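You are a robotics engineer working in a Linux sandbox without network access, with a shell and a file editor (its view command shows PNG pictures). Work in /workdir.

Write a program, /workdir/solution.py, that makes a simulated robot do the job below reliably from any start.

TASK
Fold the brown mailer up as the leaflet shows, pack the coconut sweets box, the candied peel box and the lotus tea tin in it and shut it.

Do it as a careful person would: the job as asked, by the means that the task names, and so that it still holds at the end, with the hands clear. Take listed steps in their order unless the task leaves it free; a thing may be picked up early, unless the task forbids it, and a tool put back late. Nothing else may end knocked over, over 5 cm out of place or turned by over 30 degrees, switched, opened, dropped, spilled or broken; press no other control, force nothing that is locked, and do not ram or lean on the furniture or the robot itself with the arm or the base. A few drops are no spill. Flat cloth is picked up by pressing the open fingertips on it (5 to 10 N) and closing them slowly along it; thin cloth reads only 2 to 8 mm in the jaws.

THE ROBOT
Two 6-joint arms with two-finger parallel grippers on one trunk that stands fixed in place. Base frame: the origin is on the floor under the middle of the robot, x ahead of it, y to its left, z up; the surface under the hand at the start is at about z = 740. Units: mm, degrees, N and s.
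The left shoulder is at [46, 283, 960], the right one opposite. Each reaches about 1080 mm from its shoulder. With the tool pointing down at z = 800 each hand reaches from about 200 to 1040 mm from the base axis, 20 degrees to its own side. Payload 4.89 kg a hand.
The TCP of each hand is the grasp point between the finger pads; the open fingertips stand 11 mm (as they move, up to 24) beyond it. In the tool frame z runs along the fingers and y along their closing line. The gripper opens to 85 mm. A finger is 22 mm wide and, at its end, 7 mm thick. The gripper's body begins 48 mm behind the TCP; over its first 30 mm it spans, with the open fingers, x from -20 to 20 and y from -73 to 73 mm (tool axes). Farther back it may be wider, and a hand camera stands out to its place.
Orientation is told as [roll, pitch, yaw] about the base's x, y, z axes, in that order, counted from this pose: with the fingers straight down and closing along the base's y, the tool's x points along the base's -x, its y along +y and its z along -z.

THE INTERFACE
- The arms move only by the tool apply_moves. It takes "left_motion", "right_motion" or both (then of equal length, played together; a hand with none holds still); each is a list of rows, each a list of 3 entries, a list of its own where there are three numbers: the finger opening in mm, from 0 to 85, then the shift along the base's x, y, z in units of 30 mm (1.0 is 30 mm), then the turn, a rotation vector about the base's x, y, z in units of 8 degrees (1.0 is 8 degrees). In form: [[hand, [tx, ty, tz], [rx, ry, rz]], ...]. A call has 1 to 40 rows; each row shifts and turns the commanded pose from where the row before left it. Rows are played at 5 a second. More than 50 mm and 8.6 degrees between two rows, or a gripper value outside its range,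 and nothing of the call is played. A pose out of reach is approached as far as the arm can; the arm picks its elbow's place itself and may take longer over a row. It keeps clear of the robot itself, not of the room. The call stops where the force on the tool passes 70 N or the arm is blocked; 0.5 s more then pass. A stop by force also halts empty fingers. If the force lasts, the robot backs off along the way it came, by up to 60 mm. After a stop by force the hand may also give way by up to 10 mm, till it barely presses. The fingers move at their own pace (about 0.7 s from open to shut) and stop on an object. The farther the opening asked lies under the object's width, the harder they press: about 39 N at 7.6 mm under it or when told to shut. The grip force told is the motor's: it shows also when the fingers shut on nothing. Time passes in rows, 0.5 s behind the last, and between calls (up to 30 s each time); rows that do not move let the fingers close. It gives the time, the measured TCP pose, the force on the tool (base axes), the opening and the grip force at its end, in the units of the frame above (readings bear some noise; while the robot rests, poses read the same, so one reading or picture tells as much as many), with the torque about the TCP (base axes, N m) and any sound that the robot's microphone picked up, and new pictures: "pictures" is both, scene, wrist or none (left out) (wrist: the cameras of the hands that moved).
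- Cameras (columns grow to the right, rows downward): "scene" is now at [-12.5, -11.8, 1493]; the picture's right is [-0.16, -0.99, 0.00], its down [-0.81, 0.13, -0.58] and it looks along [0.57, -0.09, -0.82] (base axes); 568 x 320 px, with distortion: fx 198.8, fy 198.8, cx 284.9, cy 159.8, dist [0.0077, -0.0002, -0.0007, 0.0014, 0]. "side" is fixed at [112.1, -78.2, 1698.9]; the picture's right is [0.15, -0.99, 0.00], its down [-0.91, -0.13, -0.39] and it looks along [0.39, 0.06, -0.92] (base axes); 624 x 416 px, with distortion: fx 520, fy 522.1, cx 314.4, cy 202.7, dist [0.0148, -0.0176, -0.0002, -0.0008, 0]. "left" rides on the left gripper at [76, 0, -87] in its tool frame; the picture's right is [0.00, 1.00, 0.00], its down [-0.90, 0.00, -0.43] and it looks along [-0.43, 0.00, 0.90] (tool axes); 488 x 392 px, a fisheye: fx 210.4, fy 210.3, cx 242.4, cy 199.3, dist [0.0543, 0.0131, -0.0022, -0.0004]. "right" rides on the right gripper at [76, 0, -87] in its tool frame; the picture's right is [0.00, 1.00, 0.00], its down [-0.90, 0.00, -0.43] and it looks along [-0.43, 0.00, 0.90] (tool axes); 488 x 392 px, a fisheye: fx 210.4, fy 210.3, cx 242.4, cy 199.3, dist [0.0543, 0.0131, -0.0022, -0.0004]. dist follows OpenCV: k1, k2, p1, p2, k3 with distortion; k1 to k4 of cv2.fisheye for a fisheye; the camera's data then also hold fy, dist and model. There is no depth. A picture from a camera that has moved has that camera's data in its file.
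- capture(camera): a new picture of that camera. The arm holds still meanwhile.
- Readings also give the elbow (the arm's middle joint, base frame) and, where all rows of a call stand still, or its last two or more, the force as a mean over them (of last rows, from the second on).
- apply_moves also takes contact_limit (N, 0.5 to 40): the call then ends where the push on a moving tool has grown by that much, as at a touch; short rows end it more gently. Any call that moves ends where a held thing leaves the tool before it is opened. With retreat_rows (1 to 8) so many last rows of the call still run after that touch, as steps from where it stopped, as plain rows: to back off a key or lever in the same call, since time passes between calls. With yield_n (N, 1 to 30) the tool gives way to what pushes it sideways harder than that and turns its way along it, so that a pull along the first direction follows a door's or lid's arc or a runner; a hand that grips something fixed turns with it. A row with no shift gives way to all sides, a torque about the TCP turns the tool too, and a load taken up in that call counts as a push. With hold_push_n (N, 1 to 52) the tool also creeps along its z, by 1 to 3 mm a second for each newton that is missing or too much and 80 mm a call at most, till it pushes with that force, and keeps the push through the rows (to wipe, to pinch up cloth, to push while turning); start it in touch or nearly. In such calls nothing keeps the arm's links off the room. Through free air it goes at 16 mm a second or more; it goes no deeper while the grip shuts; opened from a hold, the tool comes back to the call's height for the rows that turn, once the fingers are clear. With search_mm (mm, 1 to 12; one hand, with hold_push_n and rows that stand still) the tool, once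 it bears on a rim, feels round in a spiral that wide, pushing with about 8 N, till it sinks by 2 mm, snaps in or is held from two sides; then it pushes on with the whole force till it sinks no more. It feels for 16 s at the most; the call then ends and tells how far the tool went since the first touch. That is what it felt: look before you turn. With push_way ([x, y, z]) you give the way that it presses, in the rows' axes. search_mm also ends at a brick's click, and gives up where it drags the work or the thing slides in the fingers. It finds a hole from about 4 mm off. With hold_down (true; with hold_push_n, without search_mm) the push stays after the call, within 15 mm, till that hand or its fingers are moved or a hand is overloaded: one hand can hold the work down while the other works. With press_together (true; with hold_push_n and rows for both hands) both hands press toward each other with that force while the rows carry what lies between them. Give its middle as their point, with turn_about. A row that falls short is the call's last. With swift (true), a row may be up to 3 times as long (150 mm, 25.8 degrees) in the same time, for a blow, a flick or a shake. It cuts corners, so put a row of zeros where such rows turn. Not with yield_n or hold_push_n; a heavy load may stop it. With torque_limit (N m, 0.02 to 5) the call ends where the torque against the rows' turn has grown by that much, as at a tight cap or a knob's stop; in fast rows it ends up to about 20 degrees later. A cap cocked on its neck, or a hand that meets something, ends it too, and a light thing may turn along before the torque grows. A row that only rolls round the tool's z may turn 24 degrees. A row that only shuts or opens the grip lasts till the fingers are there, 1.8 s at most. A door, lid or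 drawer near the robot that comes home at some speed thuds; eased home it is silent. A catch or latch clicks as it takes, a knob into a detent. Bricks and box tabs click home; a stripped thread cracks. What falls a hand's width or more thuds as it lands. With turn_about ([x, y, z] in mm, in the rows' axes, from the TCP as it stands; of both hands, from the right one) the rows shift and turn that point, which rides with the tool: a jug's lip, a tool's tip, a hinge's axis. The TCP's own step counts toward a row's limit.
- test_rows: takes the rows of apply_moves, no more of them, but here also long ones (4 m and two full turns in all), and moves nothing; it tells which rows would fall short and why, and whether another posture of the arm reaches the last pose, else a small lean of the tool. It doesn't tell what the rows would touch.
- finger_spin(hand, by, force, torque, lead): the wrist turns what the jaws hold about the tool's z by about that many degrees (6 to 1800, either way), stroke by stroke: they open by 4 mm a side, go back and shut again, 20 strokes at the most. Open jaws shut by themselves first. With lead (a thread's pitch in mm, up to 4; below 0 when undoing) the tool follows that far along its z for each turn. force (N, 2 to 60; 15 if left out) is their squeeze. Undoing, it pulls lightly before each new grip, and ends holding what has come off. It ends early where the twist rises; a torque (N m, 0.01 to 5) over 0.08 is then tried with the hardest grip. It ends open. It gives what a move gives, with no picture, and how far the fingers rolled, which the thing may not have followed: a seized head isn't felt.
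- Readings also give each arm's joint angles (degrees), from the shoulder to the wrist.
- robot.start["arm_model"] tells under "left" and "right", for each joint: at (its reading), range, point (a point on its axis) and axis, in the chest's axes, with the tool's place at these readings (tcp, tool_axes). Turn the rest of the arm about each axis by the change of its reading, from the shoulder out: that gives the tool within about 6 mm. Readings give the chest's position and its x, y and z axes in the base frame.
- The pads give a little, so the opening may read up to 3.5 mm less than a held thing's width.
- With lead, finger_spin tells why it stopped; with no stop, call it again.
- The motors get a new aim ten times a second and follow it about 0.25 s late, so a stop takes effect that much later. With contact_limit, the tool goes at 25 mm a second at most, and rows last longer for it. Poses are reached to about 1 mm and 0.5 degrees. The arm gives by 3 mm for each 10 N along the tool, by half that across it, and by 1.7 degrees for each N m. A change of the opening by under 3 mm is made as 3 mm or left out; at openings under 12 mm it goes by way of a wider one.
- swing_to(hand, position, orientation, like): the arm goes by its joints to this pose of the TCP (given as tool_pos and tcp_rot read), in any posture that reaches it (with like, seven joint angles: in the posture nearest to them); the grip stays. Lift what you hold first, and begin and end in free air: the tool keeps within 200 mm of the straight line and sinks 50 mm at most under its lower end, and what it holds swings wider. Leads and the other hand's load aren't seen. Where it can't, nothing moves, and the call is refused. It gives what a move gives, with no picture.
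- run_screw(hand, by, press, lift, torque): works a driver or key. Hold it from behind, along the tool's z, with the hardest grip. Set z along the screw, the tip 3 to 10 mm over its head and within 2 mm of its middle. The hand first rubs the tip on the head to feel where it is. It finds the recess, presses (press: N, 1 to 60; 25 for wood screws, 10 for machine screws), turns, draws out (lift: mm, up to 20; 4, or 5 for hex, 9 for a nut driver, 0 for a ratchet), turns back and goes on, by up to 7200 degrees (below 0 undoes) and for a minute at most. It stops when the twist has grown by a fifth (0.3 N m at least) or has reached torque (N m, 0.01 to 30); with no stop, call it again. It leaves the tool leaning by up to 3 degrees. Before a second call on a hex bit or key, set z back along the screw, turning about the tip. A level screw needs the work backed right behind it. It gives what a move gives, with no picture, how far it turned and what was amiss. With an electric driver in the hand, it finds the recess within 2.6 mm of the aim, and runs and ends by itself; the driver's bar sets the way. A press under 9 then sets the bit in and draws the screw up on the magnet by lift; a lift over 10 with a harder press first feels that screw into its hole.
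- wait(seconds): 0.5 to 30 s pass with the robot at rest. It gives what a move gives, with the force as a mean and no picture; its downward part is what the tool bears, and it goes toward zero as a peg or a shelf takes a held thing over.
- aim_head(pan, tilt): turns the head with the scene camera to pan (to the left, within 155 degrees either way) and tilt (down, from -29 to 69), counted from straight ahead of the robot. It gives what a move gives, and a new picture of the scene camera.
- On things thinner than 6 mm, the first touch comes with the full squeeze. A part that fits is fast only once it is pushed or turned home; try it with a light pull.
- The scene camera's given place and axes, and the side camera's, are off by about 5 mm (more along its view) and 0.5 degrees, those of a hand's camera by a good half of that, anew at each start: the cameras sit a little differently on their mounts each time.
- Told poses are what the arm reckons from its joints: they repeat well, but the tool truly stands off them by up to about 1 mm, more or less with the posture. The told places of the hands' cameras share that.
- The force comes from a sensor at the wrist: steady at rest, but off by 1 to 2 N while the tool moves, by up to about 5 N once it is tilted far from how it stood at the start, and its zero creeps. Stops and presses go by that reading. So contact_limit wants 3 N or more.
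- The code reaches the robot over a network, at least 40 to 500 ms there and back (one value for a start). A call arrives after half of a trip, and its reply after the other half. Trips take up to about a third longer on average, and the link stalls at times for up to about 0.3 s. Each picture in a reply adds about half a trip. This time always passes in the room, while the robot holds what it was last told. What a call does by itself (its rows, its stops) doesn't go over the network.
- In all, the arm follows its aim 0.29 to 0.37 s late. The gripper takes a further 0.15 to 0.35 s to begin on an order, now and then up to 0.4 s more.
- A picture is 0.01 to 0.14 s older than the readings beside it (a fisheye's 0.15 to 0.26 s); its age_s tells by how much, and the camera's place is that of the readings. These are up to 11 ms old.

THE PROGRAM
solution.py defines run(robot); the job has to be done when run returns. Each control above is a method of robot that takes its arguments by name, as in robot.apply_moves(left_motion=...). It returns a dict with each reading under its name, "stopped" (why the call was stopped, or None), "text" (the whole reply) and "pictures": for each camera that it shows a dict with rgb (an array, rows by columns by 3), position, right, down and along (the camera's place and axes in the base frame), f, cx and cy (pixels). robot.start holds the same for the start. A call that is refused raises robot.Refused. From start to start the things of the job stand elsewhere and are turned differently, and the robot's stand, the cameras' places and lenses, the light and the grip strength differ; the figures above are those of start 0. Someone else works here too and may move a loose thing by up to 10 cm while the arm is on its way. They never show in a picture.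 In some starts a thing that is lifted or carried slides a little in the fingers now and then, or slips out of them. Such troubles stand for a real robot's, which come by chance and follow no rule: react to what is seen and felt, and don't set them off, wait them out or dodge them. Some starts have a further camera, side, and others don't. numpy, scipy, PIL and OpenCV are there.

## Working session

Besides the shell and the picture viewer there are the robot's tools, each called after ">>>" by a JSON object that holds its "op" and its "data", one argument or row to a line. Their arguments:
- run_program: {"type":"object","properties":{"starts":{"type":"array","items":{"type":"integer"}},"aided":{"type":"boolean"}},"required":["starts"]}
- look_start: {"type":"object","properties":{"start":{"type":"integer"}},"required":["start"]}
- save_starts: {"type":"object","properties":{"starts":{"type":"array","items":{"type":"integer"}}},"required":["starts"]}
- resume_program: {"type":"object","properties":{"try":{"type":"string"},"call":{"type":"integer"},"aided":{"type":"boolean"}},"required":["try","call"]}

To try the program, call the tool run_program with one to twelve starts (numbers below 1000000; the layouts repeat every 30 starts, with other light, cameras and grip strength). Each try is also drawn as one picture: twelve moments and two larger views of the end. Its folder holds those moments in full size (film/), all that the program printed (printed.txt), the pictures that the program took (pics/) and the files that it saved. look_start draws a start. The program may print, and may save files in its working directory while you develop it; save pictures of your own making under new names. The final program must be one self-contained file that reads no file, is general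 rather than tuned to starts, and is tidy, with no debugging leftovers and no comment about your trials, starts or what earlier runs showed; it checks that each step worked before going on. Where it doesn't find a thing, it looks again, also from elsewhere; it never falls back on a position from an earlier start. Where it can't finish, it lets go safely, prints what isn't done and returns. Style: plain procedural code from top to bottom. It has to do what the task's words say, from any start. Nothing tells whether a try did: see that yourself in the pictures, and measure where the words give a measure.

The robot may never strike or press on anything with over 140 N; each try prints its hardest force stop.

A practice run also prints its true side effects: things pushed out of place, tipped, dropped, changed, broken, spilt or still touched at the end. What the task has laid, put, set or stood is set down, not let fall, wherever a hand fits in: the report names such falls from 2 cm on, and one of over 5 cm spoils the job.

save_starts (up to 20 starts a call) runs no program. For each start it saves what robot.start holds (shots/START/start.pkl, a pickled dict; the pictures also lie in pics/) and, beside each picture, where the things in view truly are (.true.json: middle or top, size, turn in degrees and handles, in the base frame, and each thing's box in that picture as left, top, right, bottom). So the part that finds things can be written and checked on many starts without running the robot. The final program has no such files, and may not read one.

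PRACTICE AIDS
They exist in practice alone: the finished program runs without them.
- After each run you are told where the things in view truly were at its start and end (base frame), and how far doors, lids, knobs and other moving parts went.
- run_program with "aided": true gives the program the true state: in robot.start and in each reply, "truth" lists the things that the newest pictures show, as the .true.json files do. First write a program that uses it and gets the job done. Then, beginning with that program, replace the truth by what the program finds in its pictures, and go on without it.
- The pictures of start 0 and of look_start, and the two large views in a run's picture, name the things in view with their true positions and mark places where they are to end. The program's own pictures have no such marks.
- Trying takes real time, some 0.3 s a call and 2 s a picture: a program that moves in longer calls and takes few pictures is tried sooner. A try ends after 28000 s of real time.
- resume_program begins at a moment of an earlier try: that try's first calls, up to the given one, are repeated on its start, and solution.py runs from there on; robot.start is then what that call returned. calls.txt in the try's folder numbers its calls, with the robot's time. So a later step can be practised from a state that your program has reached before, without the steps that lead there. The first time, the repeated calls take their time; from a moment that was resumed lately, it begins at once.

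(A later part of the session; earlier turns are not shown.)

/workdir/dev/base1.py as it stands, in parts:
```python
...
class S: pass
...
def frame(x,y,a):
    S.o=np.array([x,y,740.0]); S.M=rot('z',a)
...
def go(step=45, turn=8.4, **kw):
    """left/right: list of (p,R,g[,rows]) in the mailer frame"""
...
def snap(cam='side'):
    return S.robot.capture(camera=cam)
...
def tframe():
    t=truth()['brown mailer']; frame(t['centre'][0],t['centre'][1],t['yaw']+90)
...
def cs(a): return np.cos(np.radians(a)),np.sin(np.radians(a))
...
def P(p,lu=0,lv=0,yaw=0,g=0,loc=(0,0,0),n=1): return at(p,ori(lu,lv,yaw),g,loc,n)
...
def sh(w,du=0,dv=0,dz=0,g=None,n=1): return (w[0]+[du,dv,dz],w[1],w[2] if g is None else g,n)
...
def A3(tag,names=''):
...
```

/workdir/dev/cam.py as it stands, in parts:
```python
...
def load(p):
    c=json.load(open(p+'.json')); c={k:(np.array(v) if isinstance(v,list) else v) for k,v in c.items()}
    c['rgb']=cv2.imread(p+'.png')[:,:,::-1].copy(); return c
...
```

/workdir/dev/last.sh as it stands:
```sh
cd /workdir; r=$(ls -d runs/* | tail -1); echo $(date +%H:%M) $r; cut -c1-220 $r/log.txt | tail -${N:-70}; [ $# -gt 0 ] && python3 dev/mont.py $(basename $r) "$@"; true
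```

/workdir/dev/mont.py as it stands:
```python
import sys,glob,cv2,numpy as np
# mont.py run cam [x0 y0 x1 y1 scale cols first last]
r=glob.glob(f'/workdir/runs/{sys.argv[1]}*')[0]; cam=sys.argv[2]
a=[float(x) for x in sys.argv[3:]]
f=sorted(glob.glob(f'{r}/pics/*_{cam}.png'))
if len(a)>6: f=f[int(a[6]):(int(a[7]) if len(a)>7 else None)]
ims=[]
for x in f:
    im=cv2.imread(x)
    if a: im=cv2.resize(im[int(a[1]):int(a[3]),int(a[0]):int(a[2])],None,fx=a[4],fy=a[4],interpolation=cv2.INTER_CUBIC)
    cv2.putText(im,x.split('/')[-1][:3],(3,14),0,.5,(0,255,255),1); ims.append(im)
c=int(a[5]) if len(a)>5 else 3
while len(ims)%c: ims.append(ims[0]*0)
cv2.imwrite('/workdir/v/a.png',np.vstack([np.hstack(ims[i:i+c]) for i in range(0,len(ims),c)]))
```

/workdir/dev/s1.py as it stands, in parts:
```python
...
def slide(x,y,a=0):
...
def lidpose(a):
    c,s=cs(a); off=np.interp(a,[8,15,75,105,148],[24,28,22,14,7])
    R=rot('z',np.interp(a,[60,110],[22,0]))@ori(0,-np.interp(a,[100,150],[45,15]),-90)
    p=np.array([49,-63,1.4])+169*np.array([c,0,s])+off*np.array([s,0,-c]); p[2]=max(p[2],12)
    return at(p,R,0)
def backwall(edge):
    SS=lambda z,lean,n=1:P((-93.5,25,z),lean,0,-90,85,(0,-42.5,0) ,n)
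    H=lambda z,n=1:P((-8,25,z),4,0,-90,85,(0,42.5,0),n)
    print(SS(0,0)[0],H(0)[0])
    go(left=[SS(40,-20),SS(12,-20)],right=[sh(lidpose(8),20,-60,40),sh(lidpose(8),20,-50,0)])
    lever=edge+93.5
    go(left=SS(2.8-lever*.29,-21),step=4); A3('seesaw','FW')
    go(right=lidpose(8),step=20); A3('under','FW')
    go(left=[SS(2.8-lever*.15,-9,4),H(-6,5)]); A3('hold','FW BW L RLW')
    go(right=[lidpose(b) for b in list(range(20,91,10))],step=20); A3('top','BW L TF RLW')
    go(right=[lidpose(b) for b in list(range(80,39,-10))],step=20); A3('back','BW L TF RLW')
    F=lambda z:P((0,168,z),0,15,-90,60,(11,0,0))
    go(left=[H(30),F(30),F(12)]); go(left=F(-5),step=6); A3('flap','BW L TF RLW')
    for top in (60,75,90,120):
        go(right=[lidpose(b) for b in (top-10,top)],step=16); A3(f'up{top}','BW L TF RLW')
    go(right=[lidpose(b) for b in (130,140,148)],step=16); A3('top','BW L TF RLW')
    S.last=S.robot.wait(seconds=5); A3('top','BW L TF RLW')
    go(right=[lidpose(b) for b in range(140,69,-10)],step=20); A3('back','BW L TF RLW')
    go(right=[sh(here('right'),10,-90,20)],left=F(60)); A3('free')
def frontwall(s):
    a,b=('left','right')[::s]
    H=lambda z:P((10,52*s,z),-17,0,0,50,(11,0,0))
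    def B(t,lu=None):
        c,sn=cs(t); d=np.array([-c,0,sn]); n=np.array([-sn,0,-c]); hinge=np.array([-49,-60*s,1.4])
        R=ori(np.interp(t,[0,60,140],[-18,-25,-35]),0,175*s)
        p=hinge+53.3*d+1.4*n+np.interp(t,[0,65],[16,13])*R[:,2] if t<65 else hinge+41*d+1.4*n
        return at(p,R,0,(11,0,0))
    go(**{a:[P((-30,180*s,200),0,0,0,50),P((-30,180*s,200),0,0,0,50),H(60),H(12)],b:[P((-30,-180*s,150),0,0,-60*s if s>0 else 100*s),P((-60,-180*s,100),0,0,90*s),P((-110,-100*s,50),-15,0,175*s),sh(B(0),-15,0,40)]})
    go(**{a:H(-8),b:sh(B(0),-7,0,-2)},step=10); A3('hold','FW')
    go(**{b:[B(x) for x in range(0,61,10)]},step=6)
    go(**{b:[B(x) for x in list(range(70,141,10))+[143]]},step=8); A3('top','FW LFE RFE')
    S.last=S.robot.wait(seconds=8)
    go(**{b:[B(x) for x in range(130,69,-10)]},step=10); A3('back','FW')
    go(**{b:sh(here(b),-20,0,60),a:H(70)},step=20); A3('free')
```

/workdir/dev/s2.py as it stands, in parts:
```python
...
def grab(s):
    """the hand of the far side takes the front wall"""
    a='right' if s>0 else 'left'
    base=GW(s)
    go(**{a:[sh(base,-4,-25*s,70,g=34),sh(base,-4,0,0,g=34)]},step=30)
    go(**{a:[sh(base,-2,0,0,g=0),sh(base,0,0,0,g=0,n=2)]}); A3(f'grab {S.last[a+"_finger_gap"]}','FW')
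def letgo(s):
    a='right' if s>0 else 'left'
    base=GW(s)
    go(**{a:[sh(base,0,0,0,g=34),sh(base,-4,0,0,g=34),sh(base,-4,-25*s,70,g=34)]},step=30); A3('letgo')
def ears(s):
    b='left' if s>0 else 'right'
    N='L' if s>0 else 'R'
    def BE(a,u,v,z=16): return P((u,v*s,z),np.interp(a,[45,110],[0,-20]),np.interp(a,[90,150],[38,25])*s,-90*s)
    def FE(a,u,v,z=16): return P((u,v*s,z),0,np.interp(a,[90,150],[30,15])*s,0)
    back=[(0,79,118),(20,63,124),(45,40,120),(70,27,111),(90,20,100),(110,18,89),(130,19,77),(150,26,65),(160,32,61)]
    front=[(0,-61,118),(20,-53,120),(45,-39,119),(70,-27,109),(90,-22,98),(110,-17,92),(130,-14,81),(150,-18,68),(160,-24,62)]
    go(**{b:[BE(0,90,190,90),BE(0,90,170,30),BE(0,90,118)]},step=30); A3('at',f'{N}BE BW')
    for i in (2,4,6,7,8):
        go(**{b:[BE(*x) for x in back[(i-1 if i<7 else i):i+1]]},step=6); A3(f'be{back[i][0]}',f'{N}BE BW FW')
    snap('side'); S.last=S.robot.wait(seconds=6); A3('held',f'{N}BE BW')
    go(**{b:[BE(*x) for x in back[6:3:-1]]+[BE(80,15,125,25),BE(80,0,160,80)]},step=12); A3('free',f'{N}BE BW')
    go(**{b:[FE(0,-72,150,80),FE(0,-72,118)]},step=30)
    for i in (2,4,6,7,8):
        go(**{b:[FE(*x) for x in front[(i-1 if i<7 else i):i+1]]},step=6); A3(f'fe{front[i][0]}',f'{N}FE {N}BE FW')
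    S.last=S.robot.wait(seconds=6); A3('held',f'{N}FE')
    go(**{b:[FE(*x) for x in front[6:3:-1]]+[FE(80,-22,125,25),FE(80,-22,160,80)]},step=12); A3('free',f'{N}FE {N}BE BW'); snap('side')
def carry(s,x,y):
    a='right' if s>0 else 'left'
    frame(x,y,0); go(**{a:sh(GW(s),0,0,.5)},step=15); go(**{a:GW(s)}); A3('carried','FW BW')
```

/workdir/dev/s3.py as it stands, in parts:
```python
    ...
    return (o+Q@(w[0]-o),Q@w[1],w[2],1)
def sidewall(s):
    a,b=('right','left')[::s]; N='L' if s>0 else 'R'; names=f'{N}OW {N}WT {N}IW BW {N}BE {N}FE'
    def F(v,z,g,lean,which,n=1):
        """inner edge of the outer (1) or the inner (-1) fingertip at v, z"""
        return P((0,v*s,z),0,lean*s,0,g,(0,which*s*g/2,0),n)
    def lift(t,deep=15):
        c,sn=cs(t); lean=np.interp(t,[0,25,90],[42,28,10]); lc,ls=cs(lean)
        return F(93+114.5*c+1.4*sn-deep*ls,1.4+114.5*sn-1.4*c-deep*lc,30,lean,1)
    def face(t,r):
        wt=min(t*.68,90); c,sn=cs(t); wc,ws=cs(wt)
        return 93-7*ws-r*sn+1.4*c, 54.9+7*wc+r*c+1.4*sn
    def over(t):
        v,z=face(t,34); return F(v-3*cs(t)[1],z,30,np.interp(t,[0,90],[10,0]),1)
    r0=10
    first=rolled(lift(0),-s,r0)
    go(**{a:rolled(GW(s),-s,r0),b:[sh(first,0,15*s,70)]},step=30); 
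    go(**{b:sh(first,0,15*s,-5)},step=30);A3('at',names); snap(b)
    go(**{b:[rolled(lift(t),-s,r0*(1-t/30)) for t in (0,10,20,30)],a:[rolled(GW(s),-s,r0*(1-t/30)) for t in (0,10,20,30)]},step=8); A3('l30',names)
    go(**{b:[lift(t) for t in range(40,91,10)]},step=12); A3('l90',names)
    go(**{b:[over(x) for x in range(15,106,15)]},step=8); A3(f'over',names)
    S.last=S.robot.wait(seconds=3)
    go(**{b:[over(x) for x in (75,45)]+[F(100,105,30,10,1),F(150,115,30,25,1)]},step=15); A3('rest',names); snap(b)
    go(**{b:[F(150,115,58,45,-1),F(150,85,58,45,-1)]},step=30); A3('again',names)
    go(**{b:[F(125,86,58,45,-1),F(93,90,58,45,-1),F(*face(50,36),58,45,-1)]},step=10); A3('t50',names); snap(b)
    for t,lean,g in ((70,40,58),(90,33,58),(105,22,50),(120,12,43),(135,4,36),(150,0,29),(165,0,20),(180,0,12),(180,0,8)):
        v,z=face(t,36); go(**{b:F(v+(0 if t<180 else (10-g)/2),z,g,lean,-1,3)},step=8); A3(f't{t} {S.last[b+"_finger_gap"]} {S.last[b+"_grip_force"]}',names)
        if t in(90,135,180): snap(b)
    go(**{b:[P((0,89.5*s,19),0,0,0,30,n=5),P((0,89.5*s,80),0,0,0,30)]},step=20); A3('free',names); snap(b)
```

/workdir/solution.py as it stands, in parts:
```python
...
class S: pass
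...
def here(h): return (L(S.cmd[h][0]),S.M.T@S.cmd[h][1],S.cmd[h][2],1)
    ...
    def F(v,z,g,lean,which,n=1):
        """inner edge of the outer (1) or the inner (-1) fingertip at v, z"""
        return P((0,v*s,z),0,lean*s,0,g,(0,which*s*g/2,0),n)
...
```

>>> {"op": "resume_program", "data": {
  "try": "021_start0",
  "call": 69,
  "aided": true
}}

```text
start 0: the program ran to its end; ended at 218 s after 28 calls; force stops 0; side effects: gift front is still touched; picture: runs/023_start0/film.png
truly, at the start (base frame, mm): brown mailer middle [441.0, -40.0, 741.0], turned -87.0 degrees; coconut sweets box middle [439.0, 266.0, 751.0], turned -151.0 degrees; brown mailer inside top [445.0, -40.0, 743.0], turned -87.0 degrees; candied peel box middle [508.0, -287.0, 750.0], turned 49.0 degrees; lotus tea tin middle [658.0, -246.0, 752.0], turned 50.0 degrees; filter housing middle [601.0, -378.0, 807.0], turned -90.0 degrees; filter housing middle [496.0, -378.0, 807.0], turned -90.0 degrees; filter housing middle [391.0, -378.0, 807.0], turned -90.0 degrees; yellow end piece middle [571.0, -458.0, 747.0], turned -90.0 degrees; yellow end piece middle [481.0, -458.0, 747.0], turned -90.0 degrees; brown mailer left lid wing middle [585.0, 68.0, 741.0], turned to 0.0 degrees (shut 90.0, open 0.0); brown mailer left back ear middle [509.0, 74.0, 741.0], turned to 0.0 degrees (shut 90.0, open 0.0); yellow end piece middle [391.0, -458.0, 747.0], turned -90.0 degrees; leaflet middle [785.0, 15.0, 873.0], turned -90.0 degrees; brown mailer left inner wall middle [432.0, 139.0, 741.0], turned to -0.0 degrees (shut 90.0, open 0.0); brown mailer right inner wall middle [449.0, -219.0, 741.0], turned to 0.0 degrees (shut 90.0, open 0.0)
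truly, at the end (base frame, mm): brown mailer middle [425.0, -20.0, 742.0], turned -90.0 degrees; coconut sweets box middle [439.0, 266.0, 751.0], turned -151.0 degrees; brown mailer inside top [429.0, -20.0, 743.0], turned -90.0 degrees; candied peel box middle [508.0, -287.0, 750.0], turned 49.0 degrees; lotus tea tin middle [658.0, -246.0, 752.0], turned 50.0 degrees; brown mailer right front ear middle [372.0, -130.0, 768.0], turned to -9.5 degrees (shut 90.0, open 0.0); brown mailer left inner wall middle [426.0, 83.0, 801.0], turned to 66.4 degrees (shut 90.0, open 0.0); brown mailer left wall top middle [426.0, 107.0, 787.0], turned to 38.0 degrees (shut 90.0, open 0.0); brown mailer front wall middle [376.0, -19.0, 768.0], turned to 89.9 degrees (shut 90.0, open 0.0); brown mailer right outer wall middle [424.0, -140.0, 743.0], turned to 0.8 degrees (shut 90.0, open 0.0); brown mailer left front ear middle [398.0, 71.0, 767.0], turned to 90.0 degrees (shut 90.0, open 0.0); brown mailer left outer wall middle [426.0, 90.0, 763.0], turned to 51.6 degrees (shut 90.0, open 0.0); brown mailer left lid wing middle [511.0, 81.0, 836.0], turned to -1.2 degrees (shut 90.0, open 0.0); brown mailer right wall top middle [424.0, -169.0, 743.0], turned to 1.3 degrees (shut 90.0, open 0.0); brown mailer right back ear middle [482.0, -131.0, 765.0], turned to -1.0 degrees (shut 90.0, open 0.0); brown mailer lid middle [509.0, -20.0, 836.0], turned to 0.6 degrees (shut 90.0, open 0.0)
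truly, parts that move: brown mailer left lid wing turns from 90 (shut) to 0 (open) degrees: 0 at the start, -1.2 to 0 on the way, -1.2 at the end; brown mailer left back ear turns from 90 (shut) to 0 (open) degrees: 0 at the start, 0 to 98.6 on the way, 98.6 at the end; brown mailer left inner wall turns from 90 (shut) to 0 (open) degrees: -0 at the start, -0 to 122.2 on the way, 66.4 at the end; brown mailer right inner wall turns from 90 (shut) to 0 (open) degrees: 0 at the start, 0 to 0 on the way, -0 at the end; brown mailer right front ear turns from 90 (shut) to 0 (open) degrees: -9.6 at the start, -9.6 to -9.5 on the way, -9.5 at the end; brown mailer front wall turns from 90 (shut) to 0 (open) degrees: 89.6 at the start, 89.6 to 90.3 on the way, 89.9 at the end; brown mailer right outer wall turns from 90 (shut) to 0 (open) degrees: 0.1 at the start, 0.1 to 3 on the way, 0.8 at the end; brown mailer right wall top turns from 90 (shut) to 0 (open) degrees: 0.4 at the start, 0.4 to 4.8 on the way, 1.3 at the end
```

```bash
cd /workdir; sh dev/last.sh left 60 40 428 340 1.1 3 -8
```

```text
12:28 runs/023_start0
[at] t=180 lF[0,0,1] rF[-1,2,9] LOW=0 LWT=-1 LIW=1 BW=71 LFE=92 M[-1,-1,18] a0 tilt8
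[l30] t=181 lF[0,2,1] rF[-1,-4,4] LOW=18 LWT=12 LIW=10 LBE=91 LFE=92 M[-1,0,2] a0 tilt0
[l90] t=185 lF[0,1,0] rF[-1,-1,4] LOW=86 LWT=7 LIW=6 LBE=91 LFE=92 M[0,1,2] a0 tilt0
[over] t=188 lF[0,1,3] rF[-1,-1,3] LOW=90 LWT=64 LIW=38 BW=71 LBE=98 LFE=92 M[0,1,2] a0 tilt0
[rest] t=195 lF[0,-1,1] rF[-1,-1,4] LOW=51 LWT=35 LIW=19 BW=71 M[0,1,2] a0 tilt0
[again] t=196 lF[0,-1,1] rF[-1,-1,3] LOW=51 LWT=35 LIW=19 LFE=92 M[0,1,2] a0 tilt0
[t50] t=199 lF[0,0,1] rF[-1,0,3] LOW=83 LWT=41 LIW=20 LFE=92 M[0,1,2] a0 tilt0
[t70 58.0 0.2] t=201 lF[0,0,2] rF[-1,0,3] LOW=83 LWT=52 LIW=26 BW=71 LFE=92 M[0,1,2] a0 tilt0
[t90 58.0 0.3] t=202 lF[0,-1,2] rF[-1,0,3] LOW=84 LWT=63 LIW=31 BW=71 LFE=92 M[0,1,2] a0 tilt0
[t105 50.4 0.3] t=204 lF[0,-1,2] rF[-1,0,3] LOW=87 LWT=70 LIW=34 BW=71 LFE=92 M[0,1,2] a0 tilt0
[t120 43.5 0.5] t=205 lF[1,-1,2] rF[-1,0,3] LOW=88 LWT=69 LIW=49 BW=71 LFE=92 M[0,1,2] a0 tilt0
[t135 35.1 3.9] t=207 lF[0,2,4] rF[-2,-1,3] LOW=89 LWT=65 LIW=70 BW=71 LFE=92 M[0,1,2] a0 tilt0
STOP stopped in row 3 (left hand): the held thing left the tool; 
[t150 29.5 1.8] t=209 lF[0,0,1] rF[-1,0,-1] LOW=88 LWT=61 LIW=87 BW=71 LFE=92 M[0,0,2] a0 tilt0
[t165 21.1 4.7] t=211 lF[1,0,9] rF[-2,-3,-1] LOW=89 LWT=57 LIW=102 BW=70 LFE=92 M[0,0,2] a0 tilt0
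[t180 15.3 14.8] t=212 lF[0,-4,7] rF[-1,1,-1] LOW=90 LWT=56 LIW=113 BW=70 LFE=90 M[0,1,2] a0 tilt0
[t180 10.8 12.4] t=214 lF[-2,1,7] rF[-1,-1,-1] LOW=90 LWT=54 LIW=122 BW=70 LFE=90 M[0,0,2] a0 tilt0
[free] t=217 lF[1,-1,0] rF[-1,0,0] LOW=52 LWT=38 LIW=66 LFE=90 M[0,0,2] a0 tilt0
```

View /workdir/v/a.png

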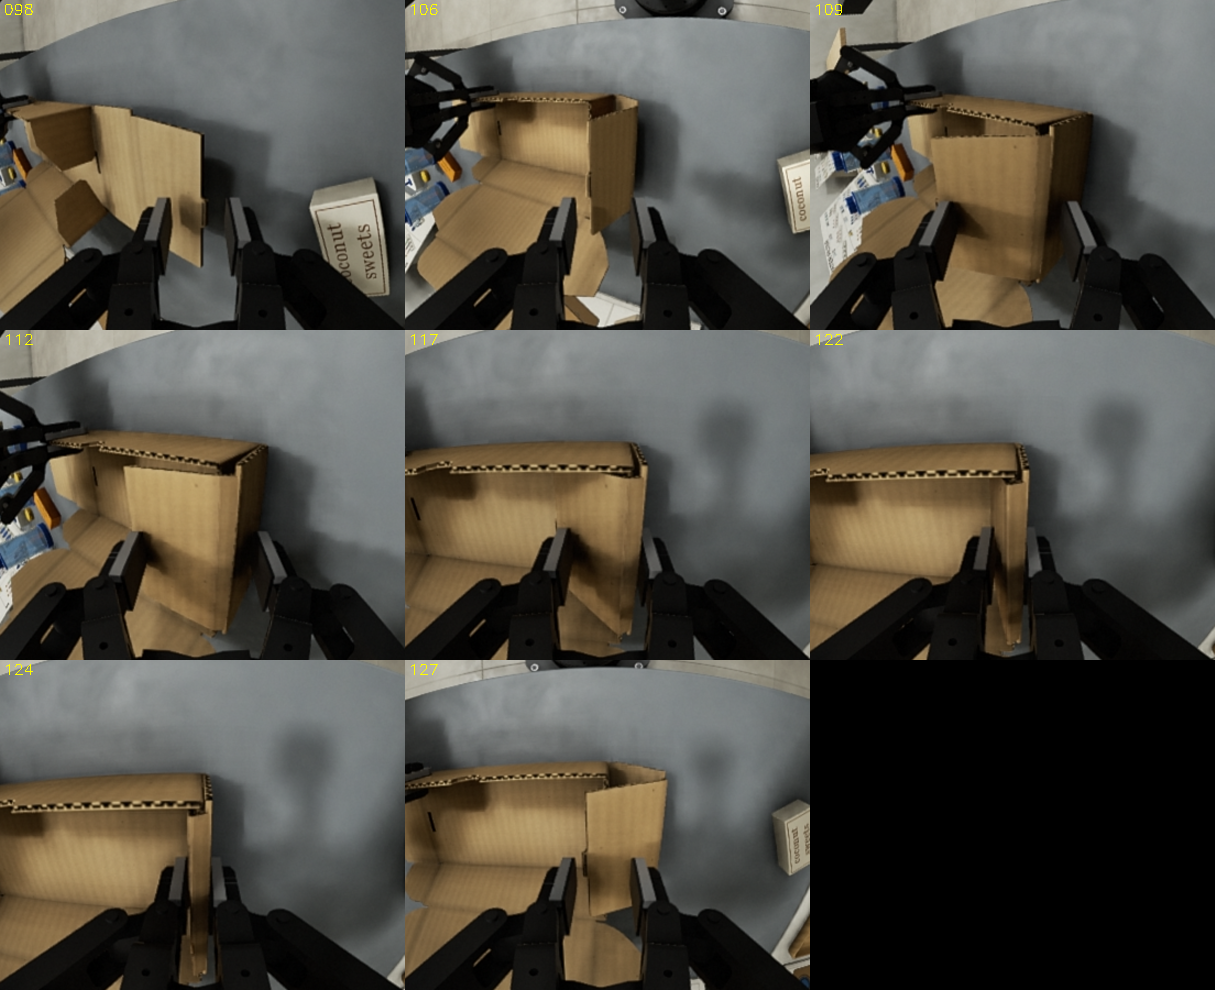

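```bash
cd /workdir; cut -c1-150 runs/021_start0/log.txt; cat dev/base1.py dev/s1.py dev/s2.py dev/s3.py > solution.py; cat >> solution.py <<'E'
def main(robot):
    frame(425,-20,0); S.cmd['right']=S.cmd['right'][:2]+(0,)
    def B(a):
        c,s=cs(a); return P(np.array([49,60,1.4])+170*np.array([c,0,s])+1.4*np.array([s,0,-c]),30,0,-90,0,(0,-7,0))
    go(left=[P((0,250,260)),P((170,160,240),30,0,-90),sh(B(62),0,0,50),B(62)])
    for T in (5,30,30,30):
        go(left=[B(a) for a in (70,80,88,93)],step=15); S.last=robot.wait(seconds=T); A3(f'held {T}','BW L LBE')
        go(left=[B(a) for a in (80,62)],step=15); A3('rel','BW L LBE')
    S.last=robot.wait(seconds=30); A3('later','BW L LBE')
    letgo(1); S.last=robot.wait(seconds=30); A3('later')
E
```

```text
[grab 2.8] t=129 lF[0,0,0] rF[-1,0,-1] FW=90 M[-1,1,2] a0 tilt0
[carried] t=132 lF[0,-1,0] rF[-2,0,0] FW=90 BW=76 M[-1,0,2] a0 tilt0
[at] t=135 lF[0,0,1] rF[-1,0,0] LBE=-1 M[-1,0,2] a0 tilt0
[be45] t=138 lF[2,0,0] rF[-3,0,0] LBE=35 FW=90 M[-2,1,2] a1 tilt0
[be90] t=140 lF[1,1,0] rF[-2,-1,0] LBE=92 FW=90 M[-1,0,2] a0 tilt0
[be130] t=142 lF[1,1,0] rF[-2,0,0] LBE=129 BW=80 FW=90 M[-1,0,2] a0 tilt0
[be150] t=143 lF[1,1,-1] rF[-1,-1,0] LBE=147 BW=75 FW=90 M[-1,0,2] a0 tilt0
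[be160] t=144 lF[0,0,0] rF[-1,-1,0] LBE=155 BW=73 FW=90 M[-1,0,2] a0 tilt0
[held] t=151 lF[0,1,0] rF[-1,0,1] LBE=155 BW=71 M[-1,0,2] a0 tilt0
[free] t=155 lF[0,0,0] rF[-1,0,0] LBE=91 M[-1,0,2] a0 tilt0
[fe45] t=161 lF[-2,0,0] rF[0,0,0] LFE=42 LBE=91 FW=90 M[0,-1,2] a-1 tilt0
[fe90] t=163 lF[-1,1,0] rF[-1,-1,0] LFE=91 LBE=91 FW=90 M[0,-1,2] a0 tilt0
[fe130] t=164 lF[0,1,0] rF[-2,-1,0] LFE=125 LBE=91 FW=90 M[-1,0,2] a0 tilt0
[fe150] t=166 lF[0,0,0] rF[-2,0,1] LFE=144 LBE=91 FW=90 M[-1,0,2] a0 tilt0
[fe160] t=167 lF[1,0,0] rF[-2,0,0] LFE=158 LBE=91 FW=90 M[-1,0,2] a0 tilt0
[held] t=173 lF[1,0,0] rF[-2,0,0] LFE=157 M[-1,0,2] a0 tilt0
[free] t=177 lF[0,-1,0] rF[-2,0,0] LFE=92 LBE=91 M[-1,0,2] a0 tilt0
```

>>> {"op": "resume_program", "data": {
  "try": "021_start0",
  "call": 69,
  "aided": true
}}

```text
start 0: the program ran to its end; ended at 360 s after 16 calls; force stops 0; side effects: none; picture: runs/024_start0/film.png
truly, at the start (base frame, mm): brown mailer middle [441.0, -40.0, 741.0], turned -87.0 degrees; coconut sweets box middle [439.0, 266.0, 751.0], turned -151.0 degrees; brown mailer inside top [445.0, -40.0, 743.0], turned -87.0 degrees; candied peel box middle [508.0, -287.0, 750.0], turned 49.0 degrees; lotus tea tin middle [658.0, -246.0, 752.0], turned 50.0 degrees; filter housing middle [601.0, -378.0, 807.0], turned -90.0 degrees; filter housing middle [496.0, -378.0, 807.0], turned -90.0 degrees; filter housing middle [391.0, -378.0, 807.0], turned -90.0 degrees; yellow end piece middle [571.0, -458.0, 747.0], turned -90.0 degrees; yellow end piece middle [481.0, -458.0, 747.0], turned -90.0 degrees; brown mailer left lid wing middle [585.0, 68.0, 741.0], turned to 0.0 degrees (shut 90.0, open 0.0); brown mailer left back ear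 middle [509.0, 74.0, 741.0], turned to 0.0 degrees (shut 90.0, open 0.0); yellow end piece middle [391.0, -458.0, 747.0], turned -90.0 degrees; leaflet middle [785.0, 15.0, 873.0], turned -90.0 degrees; brown mailer left inner wall middle [432.0, 139.0, 741.0], turned to -0.0 degrees (shut 90.0, open 0.0); brown mailer right inner wall middle [449.0, -219.0, 741.0], turned to 0.0 degrees (shut 90.0, open 0.0)
truly, at the end (base frame, mm): brown mailer middle [424.0, -20.0, 741.0], turned -90.0 degrees; coconut sweets box middle [439.0, 266.0, 751.0], turned -151.0 degrees; brown mailer inside top [428.0, -20.0, 743.0], turned -90.0 degrees; candied peel box middle [508.0, -287.0, 750.0], turned 49.0 degrees; lotus tea tin middle [658.0, -246.0, 752.0], turned 50.0 degrees; brown mailer right front ear middle [370.0, -131.0, 766.0], turned to -9.5 degrees (shut 90.0, open 0.0); brown mailer tuck flap middle [503.0, -20.0, 909.0], turned to 1.2 degrees (shut 90.0, open 0.0); brown mailer left lid wing middle [492.0, 81.0, 841.0], turned to -1.1 degrees (shut 90.0, open 0.0); brown mailer right lid wing middle [492.0, -121.0, 841.0], turned to 0.0 degrees (shut 90.0, open 0.0); brown mailer lid middle [492.0, -20.0, 840.0], turned to 1.3 degrees (shut 90.0, open 0.0); brown mailer right outer wall middle [424.0, -140.0, 742.0], turned to 0.0 degrees (shut 90.0, open 0.0); brown mailer front wall middle [373.0, -20.0, 768.0], turned to 86.2 degrees (shut 90.0, open 0.0); brown mailer right wall top middle [424.0, -170.0, 742.0], turned to 0.4 degrees (shut 90.0, open 0.0); brown mailer right back ear middle [479.0, -131.0, 766.0], turned to -0.9 degrees (shut 90.0, open 0.0); brown mailer right inner wall middle [425.0, -199.0, 742.0], turned to -0.0 degrees (shut 90.0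, open 0.0); brown mailer back wall middle [478.0, -20.0, 768.0], turned to 78.8 degrees (shut 90.0, open 0.0)
truly, parts that move: brown mailer left lid wing turns from 90 (shut) to 0 (open) degrees: 0 at the start, -1.2 to 0 on the way, -1.1 at the end; brown mailer left back ear turns from 90 (shut) to 0 (open) degrees: 0 at the start, 0 to 0 on the way, 0 at the end; brown mailer left inner wall turns from 90 (shut) to 0 (open) degrees: -0 at the start, -0 to 0.6 on the way, 0.6 at the end; brown mailer right inner wall turns from 90 (shut) to 0 (open) degrees: 0 at the start, 0 to 0 on the way, -0 at the end; brown mailer right front ear turns from 90 (shut) to 0 (open) degrees: -9.6 at the start, -9.6 to -9.5 on the way, -9.5 at the end; brown mailer front wall turns from 90 (shut) to 0 (open) degrees: 89.6 at the start, 86.2 to 89.8 on the way, 86.2 at the end; brown mailer right outer wall turns from 90 (shut) to 0 (open) degrees: 0.1 at the start, 0 to 0.1 on the way, 0 at the end; brown mailer right wall top turns from 90 (shut) to 0 (open) degrees: 0.4 at the start, 0.4 to 0.4 on the way, 0.4 at the end
```

```bash
cd /workdir; sh dev/last.sh
```

```text
12:36 runs/024_start0
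[held 5] t=190 lF[-2,-1,1] rF[-1,0,0] BW=92 L=1 M[-1,0,2] a0 tilt0
[rel] t=192 lF[-2,-1,2] rF[-1,1,0] BW=78 L=1 M[-1,0,2] a0 tilt0
[held 30] t=225 lF[-1,-1,1] rF[-1,0,0] BW=91 L=1 M[-1,0,2] a0 tilt0
[rel] t=227 lF[-2,-1,2] rF[-1,0,1] BW=78 L=1 M[-1,0,2] a0 tilt0
[held 30] t=260 lF[-1,-1,2] rF[-1,0,0] BW=91 L=1 M[-1,0,2] a0 tilt0
[rel] t=262 lF[-2,-1,2] rF[-1,1,0] BW=78 L=1 M[-1,0,2] a0 tilt0
[held 30] t=294 lF[-2,-2,1] rF[-1,0,1] BW=92 L=1 M[-1,0,2] a0 tilt0
[rel] t=297 lF[-3,-1,1] rF[0,0,0] BW=79 L=1 M[-1,0,2] a0 tilt0
[later] t=327 lF[-2,-1,1] rF[-1,0,1] BW=79 L=1 M[-1,0,2] a0 tilt0
[letgo] t=329 lF[-2,-1,2] rF[-1,-1,0] BW=79 FW=86 L=1 LLW=-1 RBE=-1 RFE=-10 RIW=-0 RLW=0 ROW=0 RWT=0 TF=1 M[-1,0,1] a0 tilt0
[later] t=360 lF[-2,-1,1] rF[-1,0,0] BW=79 FW=86 L=1 LLW=-1 RBE=-1 RFE=-10 RIW=-0 RLW=0 ROW=0 RWT=0 TF=1 M[-1,0,1] a0 tilt0
```

```bash
cd /workdir
python3 - <<'E'
import re
s=open('dev/s1.py').read()
old=s[s.index("    go(right=[lidpose(b) for b in (130,140,148)]"):s.index("def frontwall")]
new='''    def D(a,r):
        c,s=cs(a); return P(np.array([49,-40,1.4])+r*np.array([c,0,s])+1.4*np.array([s,0,-c]),15,0,-90,0,(0,-7,0))
    go(right=[lidpose(130),D(130,150),D(132,100),D(134,44)],step=16); A3('slid','BW L TF RBE')
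    for a in (145,150,155):
        go(right=D(a,44),step=4); A3(f'top{a}','BW L TF RBE LBE')
    S.last=S.robot.wait(seconds=5); A3('top','BW L TF RBE')
    go(right=[D(140,44),D(120,50),D(120,120),sh(D(100,150),0,0,0),D(75,150)],step=20); A3('back','BW L TF RBE')
    go(right=[sh(here('right'),20,-130,30)],left=F(60)); A3('free')
'''
s=s.replace(old,new).replace("for top in (60,75,90,120):\n        go(right=[lidpose(b) for b in (top-10,top)],step=16); A3(f'up{top}','BW L TF RLW')","go(right=[lidpose(b) for b in range(50,121,10)],step=16); A3('up','BW L TF RLW')")
open('dev/s1.py','w').write(s)
s=open('dev/s2.py').read()
s=s.replace("-62*s","-50*s")
old=s[s.index("    go(**{b:[BE(0,90,190,90)"):s.index("def carry")]
new='''    go(**{b:[BE(0,90,190,90),BE(0,90,170,30),BE(0,90,118)]},step=30); A3('at',f'{N}BE BW')
    go(**{b:[BE(*x) for x in back[:7]]+[BE(140,22,70)]},step=6); A3('be',f'{N}BE BW FW')
    S.last=S.robot.wait(seconds=3); A3('held',f'{N}BE BW')
    go(**{b:[BE(*x) for x in back[6:3:-1]]+[BE(80,15,125,25),BE(80,0,160,80)]},step=12); A3('free',f'{N}BE BW')
    go(**{b:[FE(0,-76,150,80),FE(0,-76,118)]},step=30)
    go(**{b:[FE(*x) for x in front[:8]]},step=6); A3(f'fe',f'{N}FE {N}BE FW')
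    S.last=S.robot.wait(seconds=3); A3('held',f'{N}FE')
    go(**{b:[FE(*x) for x in front[6:3:-1]]+[FE(80,-22,125,25),FE(80,-22,160,80)]},step=12); A3('free',f'{N}FE {N}BE BW')
'''
s=s.replace(old,new)
open('dev/s2.py','w').write(s)
E
cat runs/020_start0/solution.py 2>/dev/null | tail -8; ls runs/020_start0 runs/021_start0; tail -12 runs/021_start0/solution.py 2>/dev/null; cut -c1-150 runs/020_start0/log.txt
```

```text
        go(**{b:[B(x) for x in list(range(70,top,10))+[top]]},step=8); A3(f'top{top}','FW LFE RFE')
        if w: S.last=S.robot.wait(seconds=w); A3('wait','FW LFE RFE')
        go(**{b:[B(x) for x in range(130,59,-10)]},step=10); A3('back','FW')
    go(**{b:sh(here(b),-20,0,60),a:H(70)},step=20); A3('free'); snap('side')
def main(robot):
    slide(367,-20)
    backwall(300-S.o[0])
    tframe(); frontwall(-1)
runs/020_start0:
calls.txt
film
film.png
log.txt
pics
printed.txt
solution.py

runs/021_start0:
calls.txt
film
film.png
log.txt
pics
printed.txt
solution.py
    go(**{b:[FE(0,-72,150,80),FE(0,-72,118)]},step=30)
    for i in (2,4,6,7,8):
        go(**{b:[FE(*x) for x in front[(i-1 if i<7 else i):i+1]]},step=6); A3(f'fe{front[i][0]}',f'{N}FE {N}BE FW')
    S.last=S.robot.wait(seconds=6); A3('held',f'{N}FE')
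    go(**{b:[FE(*x) for x in front[6:3:-1]]+[FE(80,-22,125,25),FE(80,-22,160,80)]},step=12); A3('free',f'{N}FE {N}BE BW'); snap('side')
def carry(s,x,y):
    a='right' if s>0 else 'left'
    frame(x,y,0); go(**{a:sh(GW(s),0,0,.5)},step=15); go(**{a:GW(s)}); A3('carried','FW BW')
def main(robot):
    tframe()
    go(left=[sh(here('left'),-10,60,60),P((-30,230,200),0,0,-90)],right=sh(here('right'),-30,-30,30))
    grab(1); carry(1,425,-20); ears(1)
[slid] t=12 lF[1,-1,-1] rF[0,0,0]  M[10,-4,2] a0 tilt0
[slid] t=17 lF[0,0,0] rF[1,0,0]  M[3,-1,2] a0 tilt0
[slid] t=22 lF[0,0,0] rF[0,0,0]  M[1,0,2] a0 tilt0
[-51.          25.          11.18155724] [-49.61648613  25.          14.11896966]
[seesaw] t=26 lF[2,0,2] rF[-1,0,0] FW=-2 M[-2,0,17] a0 tilt13
[under] t=28 lF[2,0,2] rF[-2,-1,0] FW=-2 M[-2,0,18] a0 tilt13
[hold] t=30 lF[3,1,11] rF[-2,-1,-1] FW=0 BW=8 L=6 RLW=0 M[-1,0,1] a1 tilt0
[top] t=34 lF[1,0,10] rF[0,0,0] BW=81 L=9 TF=2 RLW=0 M[-4,0,1] a1 tilt0
[back] t=37 lF[1,0,9] rF[-1,0,0] BW=37 L=1 TF=2 RLW=0 M[-4,-1,1] a1 tilt0
[flap] t=40 lF[-2,0,21] rF[-2,-1,0] BW=36 L=1 TF=2 RLW=0 M[-5,0,2] a1 tilt0
[up60] t=42 lF[-2,0,21] rF[-1,0,0] BW=54 L=3 TF=2 RLW=0 M[-5,0,4] a1 tilt1
[up75] t=43 lF[-2,0,20] rF[-1,1,-1] BW=67 L=5 TF=2 RLW=0 M[-5,0,5] a1 tilt2
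[up90] t=45 lF[-2,0,21] rF[0,0,0] BW=82 L=7 TF=2 RLW=0 M[-5,0,5] a0 tilt2
[up120] t=47 lF[-2,0,21] rF[0,-1,1] BW=115 L=7 TF=2 RLW=0 M[-5,0,7] a0 tilt3
[top] t=49 lF[-1,-1,20] rF[1,0,1] L=14 TF=2 RLW=0 M[-5,0,2] a0 tilt0
[top] t=55 lF[-2,0,20] rF[0,0,2] L=13 TF=2 RLW=0 M[-5,0,2] a0 tilt0
[back] t=59 lF[-2,-1,20] rF[-2,-1,0] BW=79 L=1 TF=2 RLW=0 M[-5,0,2] a0 tilt0
STOP stopped in row 3 (left hand): the held thing left the tool; 
[free] t=61 lF[0,-1,0] rF[-1,0,0] BW=79 L=1 LBE=-1 LFE=1 LIW=1 LLW=-1 LOW=0 LWT=-1 RBE=-1 RLW=0 TF=2 M[-5,0,2] a0 tilt0
[hold] t=69 lF[1,0,0] rF[-3,0,27] FW=0 M[0,0,1] a0 tilt0
[top140] t=75 lF[-2,1,5] rF[-1,0,26] FW=135 LFE=-1 RFE=-1 M[1,1,1] a0 tilt0
[back] t=77 lF[2,1,0] rF[-1,-1,27] FW=68 M[1,1,1] a0 tilt0
[top140] t=80 lF[-2,1,4] rF[0,-1,26] FW=136 LFE=-2 RFE=-2 M[1,1,1] a0 tilt0
[wait] t=90 lF[-2,2,4] rF[0,-1,26] FW=136 LFE=-3 RFE=-3 M[1,1,1] a0 tilt0
[back] t=92 lF[1,0,0] rF[-1,-1,27] FW=81 M[1,1,1] a0 tilt0
[top146] t=95 lF[-6,2,7] rF[0,-1,26] FW=140 LFE=-9 RFE=-9 M[1,1,1] a0 tilt0
[back] t=98 lF[1,0,0] rF[0,-1,26] FW=82 M[1,1,1] a0 tilt0
[top152] t=100 lF[-7,3,9] rF[0,-1,26] FW=143 LFE=-17 RFE=-17 M[1,1,1] a0 tilt0
[back] t=103 lF[2,1,0] rF[0,-1,26] FW=83 M[1,1,1] a0 tilt0
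[top152] t=106 lF[-7,1,9] rF[0,-1,26] FW=143 LFE=-18 RFE=-18 M[1,1,1] a0 tilt0
[wait] t=116 lF[-5,1,8] rF[1,-1,26] FW=144 LFE=-23 RFE=-23 M[2,1,1] a0 tilt0
[back] t=119 lF[1,1,0] rF[1,0,26] FW=86 M[2,1,1] a0 tilt0
STOP stopped in row 4 (right hand): the held thing left the tool;
[free] t=121 lF[2,1,-1] rF[0,0,0] BW=78 FW=86 L=1 LFE=-10 RBE=-1 RFE=-10 RIW=-0 RLW=0 ROW=0 RWT=0 TF=1 M[1,1,1] a0 tilt0
```

```bash
cd /workdir; sed -i 's/for a in (145,150,155):/for a in (146,152,158):/; s/list(range(70,141,10))+\[143\]/list(range(70,141,10))+[147]/' dev/s1.py; cat dev/base1.py dev/s1.py dev/s2.py dev/s3.py > solution.py; cat >> solution.py <<'E'
def main(robot):
    slide(367,-20)
    backwall(300-S.o[0])
    tframe(); frontwall(-1)
    tframe()
    go(left=[sh(here('left'),-10,60,60),P((-30,230,200),0,0,-90)],right=[sh(here('right'),-30,-30,30),P((-30,-230,200),0,0,90)])
    grab(-1); carry(-1,425,-20); ears(-1); letgo(-1)
    go(left=P((-30,230,200),0,0,-90))
    grab(1); ears(1)
E
```

```text
(no output)
```

>>> {"op": "run_program", "data": {
  "starts": [0],
  "aided": true
}}

```text
start 0: the program ran to its end; ended at 169 s after 59 calls; force stops 0; side effects: gift front is still touched; picture: runs/025_start0/film.png
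truly, at the start (base frame, mm): brown mailer middle [441.0, -40.0, 741.0], turned -87.0 degrees; coconut sweets box middle [439.0, 266.0, 751.0], turned -151.0 degrees; brown mailer inside top [445.0, -40.0, 743.0], turned -87.0 degrees; candied peel box middle [508.0, -287.0, 750.0], turned 49.0 degrees; lotus tea tin middle [658.0, -246.0, 752.0], turned 50.0 degrees; filter housing middle [601.0, -378.0, 807.0], turned -90.0 degrees; filter housing middle [496.0, -378.0, 807.0], turned -90.0 degrees; filter housing middle [391.0, -378.0, 807.0], turned -90.0 degrees; yellow end piece middle [571.0, -458.0, 747.0], turned -90.0 degrees; yellow end piece middle [481.0, -458.0, 747.0], turned -90.0 degrees; brown mailer left lid wing middle [585.0, 68.0, 741.0], turned to 0.0 degrees (shut 90.0, open 0.0); brown mailer left back ear middle [509.0, 74.0, 741.0], turned to 0.0 degrees (shut 90.0, open 0.0); yellow end piece middle [391.0, -458.0, 747.0], turned -90.0 degrees; leaflet middle [785.0, 15.0, 873.0], turned -90.0 degrees; brown mailer left inner wall middle [432.0, 139.0, 741.0], turned to -0.0 degrees (shut 90.0, open 0.0); brown mailer right inner wall middle [449.0, -219.0, 741.0], turned to 0.0 degrees (shut 90.0, open 0.0)
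truly, at the end (base frame, mm): brown mailer middle [425.0, -20.0, 742.0], turned -90.0 degrees; coconut sweets box middle [439.0, 266.0, 751.0], turned -151.0 degrees; brown mailer inside top [429.0, -20.0, 743.0], turned -90.0 degrees; candied peel box middle [508.0, -287.0, 750.0], turned 49.0 degrees; lotus tea tin middle [658.0, -246.0, 752.0], turned 50.0 degrees; brown mailer right front ear middle [397.0, -112.0, 767.0], turned to 83.1 degrees (shut 90.0, open 0.0); brown mailer front wall middle [376.0, -20.0, 768.0], turned to 89.8 degrees (shut 90.0, open 0.0); brown mailer right outer wall middle [425.0, -140.0, 742.0], turned to 0.0 degrees (shut 90.0, open 0.0); brown mailer right back ear middle [458.0, -114.0, 770.0], turned to 77.1 degrees (shut 90.0, open 0.0); brown mailer left inner wall middle [425.0, 159.0, 742.0], turned to 0.6 degrees (shut 90.0, open 0.0); brown mailer left wall top middle [425.0, 130.0, 742.0], turned to -0.5 degrees (shut 90.0, open 0.0); brown mailer left front ear middle [397.0, 73.0, 767.0], turned to 83.0 degrees (shut 90.0, open 0.0); brown mailer right wall top middle [425.0, -169.0, 742.0], turned to 0.4 degrees (shut 90.0, open 0.0); brown mailer left lid wing middle [493.0, 81.0, 840.0], turned to -7.9 degrees (shut 90.0, open 0.0); brown mailer left outer wall middle [425.0, 100.0, 742.0], turned to 0.3 degrees (shut 90.0, open 0.0); brown mailer left back ear middle [457.0, 74.0, 770.0], turned to 79.8 degrees (shut 90.0, open 0.0)
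truly, parts that move: brown mailer left lid wing turns from 90 (shut) to 0 (open) degrees: 0 at the start, -8 to 0 on the way, -7.9 at the end; brown mailer left back ear turns from 90 (shut) to 0 (open) degrees: 0 at the start, -25.1 to 140.2 on the way, 79.8 at the end; brown mailer left inner wall turns from 90 (shut) to 0 (open) degrees: -0 at the start, -0 to 0.8 on the way, 0.6 at the end; brown mailer right inner wall turns from 90 (shut) to 0 (open) degrees: 0 at the start, 0 to 0 on the way, -0 at the end; brown mailer right outer wall turns from 90 (shut) to 0 (open) degrees: -0 at the start, -0 to 0.1 on the way, 0 at the end; brown mailer left outer wall turns from 90 (shut) to 0 (open) degrees: -0 at the start, -0.1 to 2.3 on the way, 0.3 at the end; brown mailer right wall top turns from 90 (shut) to 0 (open) degrees: -0 at the start, -0 to 0.5 on the way, 0.4 at the end; brown mailer left wall top turns from 90 (shut) to 0 (open) degrees: -0 at the start, -0.7 to 0.5 on the way, -0.5 at the end
```

```bash
cd /workdir; sh dev/last.sh
```

```text
12:43 runs/025_start0
[slid] t=12 lF[1,-1,-1] rF[0,0,0]  M[11,-5,2] a0 tilt0
[slid] t=17 lF[0,0,0] rF[0,0,0]  M[2,0,2] a0 tilt0
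[-51.          25.          11.18155724] [-49.61648613  25.          14.11896966]
[seesaw] t=22 lF[2,0,2] rF[-1,0,0] FW=-2 M[-2,0,16] a0 tilt12
[under] t=23 lF[2,0,2] rF[-1,0,0] FW=-2 M[-2,0,16] a0 tilt12
[hold] t=26 lF[4,1,11] rF[-1,-1,-1] FW=0 BW=8 L=6 RLW=0 M[-1,0,1] a1 tilt0
[top] t=30 lF[2,0,10] rF[-1,0,0] BW=82 L=9 TF=2 RLW=0 M[-3,0,1] a1 tilt0
[back] t=32 lF[2,0,10] rF[-2,0,0] BW=37 L=1 TF=2 RLW=0 M[-3,0,1] a1 tilt0
[flap] t=36 lF[-2,-1,19] rF[-2,0,0] BW=36 L=1 TF=2 RLW=0 M[-5,1,2] a1 tilt0
[up] t=40 lF[-2,-1,19] rF[0,0,1] BW=113 L=9 TF=2 RLW=0 M[-6,1,6] a1 tilt3
[slid] t=44 lF[-2,-1,19] rF[1,0,3] BW=127 L=1 RBE=0 M[-6,1,1] a1 tilt0
[top146] t=46 lF[-1,0,19] rF[2,0,8] BW=137 L=1 RBE=-2 LBE=-2 M[-6,1,1] a1 tilt0
[top152] t=47 lF[-2,-1,18] rF[3,-2,12] BW=140 L=1 RBE=-6 LBE=-6 M[-6,1,1] a1 tilt0
[top158] t=48 lF[-2,0,19] rF[3,-4,19] BW=143 L=1 RBE=-12 LBE=-12 M[-6,1,1] a1 tilt0
[top] t=53 lF[-1,0,19] rF[1,-2,13] BW=147 L=1 RBE=-25 M[-6,1,1] a1 tilt0
[back] t=57 lF[-2,-1,19] rF[0,0,0] BW=85 L=1 TF=1 RBE=-9 M[-6,1,2] a1 tilt0
STOP stopped in row 3 (left hand): the held thing left the tool; 
[free] t=59 lF[0,-1,0] rF[-1,0,0] BW=85 L=1 LBE=-9 LFE=1 LIW=1 LLW=-8 LOW=-0 LWT=-1 RBE=-9 RLW=0 TF=1 M[-6,1,2] a1 tilt0
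[hold] t=67 lF[1,0,0] rF[-2,-2,26] FW=0 M[0,0,1] a1 tilt0
[top] t=73 lF[-4,1,8] rF[-1,-2,25] FW=138 LFE=-6 RFE=-6 M[2,1,1] a0 tilt0
[back] t=84 lF[1,0,0] rF[0,-2,26] FW=82 M[2,1,1] a0 tilt0
STOP stopped in row 4 (right hand): the held thing left the tool;
[free] t=86 lF[1,0,-1] rF[0,0,0] BW=84 FW=82 L=1 LFE=-1 RBE=-9 RFE=-1 RIW=-0 RLW=0 ROW=0 RWT=0 TF=1 M[2,1,1] a0 tilt0
[grab 2.8] t=94 lF[0,0,0] rF[0,0,0] FW=90 M[0,0,2] a0 tilt0
[carried] t=97 lF[-1,-1,1] rF[0,1,0] FW=90 BW=83 M[0,0,2] a0 tilt0
[at] t=100 lF[0,0,0] rF[-1,0,0] RBE=-9 BW=82 M[1,0,2] a0 tilt0
[be] t=106 lF[0,0,0] rF[-2,-1,0] RBE=136 BW=81 FW=89 M[1,1,2] a0 tilt0
[held] t=109 lF[0,0,0] rF[-2,0,0] RBE=136 BW=80 M[1,1,2] a0 tilt0
[free] t=113 lF[0,0,0] rF[-1,0,-1] RBE=77 BW=79 M[0,0,2] a0 tilt0
[fe] t=122 lF[-1,0,1] rF[0,-1,0] RFE=146 RBE=77 FW=90 M[0,1,2] a0 tilt0
[held] t=125 lF[-1,0,1] rF[-1,0,0] RFE=146 M[0,1,2] a0 tilt0
[free] t=129 lF[0,0,1] rF[-1,0,0] RFE=83 RBE=77 BW=79 M[0,0,2] a0 tilt0
[letgo] t=131 lF[0,-1,0] rF[-1,0,0] FW=82 LFE=-1 LLW=-8 LOW=1 LWT=-0 RBE=77 RFE=83 RIW=-0 RLW=10 ROW=0 RWT=0 M[0,0,1] a0 tilt0
[grab 2.8] t=138 lF[0,-1,0] rF[-1,0,1] FW=90 M[0,0,2] a0 tilt0
[at] t=141 lF[0,0,1] rF[-1,0,0] LBE=-9 BW=79 M[0,0,2] a0 tilt0
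[be] t=146 lF[0,1,0] rF[0,-1,0] LBE=140 BW=84 FW=90 M[0,0,2] a0 tilt0
[held] t=150 lF[0,1,0] rF[-1,0,0] LBE=140 BW=84 M[0,0,2] a0 tilt0
[free] t=153 lF[1,0,0] rF[-1,0,0] LBE=80 M[0,0,2] a0 tilt0
[fe] t=162 lF[0,0,0] rF[-2,-1,0] LFE=145 LBE=80 FW=90 M[0,0,2] a0 tilt0
[held] t=166 lF[0,1,0] rF[-2,-1,0] LFE=146 M[0,0,2] a0 tilt0
[free] t=169 lF[0,-1,0] rF[-1,0,0] LFE=83 LBE=80 M[0,0,2] a0 tilt0
```

```bash
cd /workdir; python3 - <<'E'
s=open('dev/s3.py').read()
s=s.replace("def sidewall(s):",'''def setlid(s,top=93,T=5):
    b='left' if s>0 else 'right'
    def B(a):
        c,sn=cs(a); return P(np.array([49,55*s,1.4])+170*np.array([c,0,sn])+1.4*np.array([sn,0,-c]),30,0,-90*s,0,(0,-7*s,0))
    go(**{b:[P((60,180*s,200),0,0,-45*s),P((130,140*s,220),30,0,-90*s),sh(B(70),0,0,50),B(70)]})
    go(**{b:[B(a) for a in (80,88,top)]},step=15); S.last=S.robot.wait(seconds=T); A3(f'held {T}','BW L')
    go(**{b:[B(a) for a in (84,72)]},step=15); A3('rel','BW L')
    go(**{b:[P((130,140*s,220),30,0,-90*s),P((60,200*s,200),0,0,-45*s)]})
def sidewall(s,set=True):''')
s=s.replace("    go(**{b:[F(150,115,58,45,-1)","    if set: setlid(s)\n    go(**{b:[F(150,115,58,45,-1)")
s=s.replace("A3('at',names); snap(b)","A3('at',names)").replace("A3('rest',names); snap(b)","A3('rest',names)").replace("A3('t50',names); snap(b)","A3('t50',names)").replace("if t in(90,135,180)","if t in(120,180)")
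open('dev/s3.py','w').write(s)
E
cat dev/base1.py dev/s1.py dev/s2.py dev/s3.py > solution.py; cat >> solution.py <<'E'
def main(robot):
    frame(425,-20,0); S.cmd['right']=S.cmd['right'][:2]+(0,)
    sidewall(1)
E
tail -2 runs/025_start0/calls.txt | cut -c1-100
```

```text
58 165.8 s wait
59 169.3 s apply_moves
```

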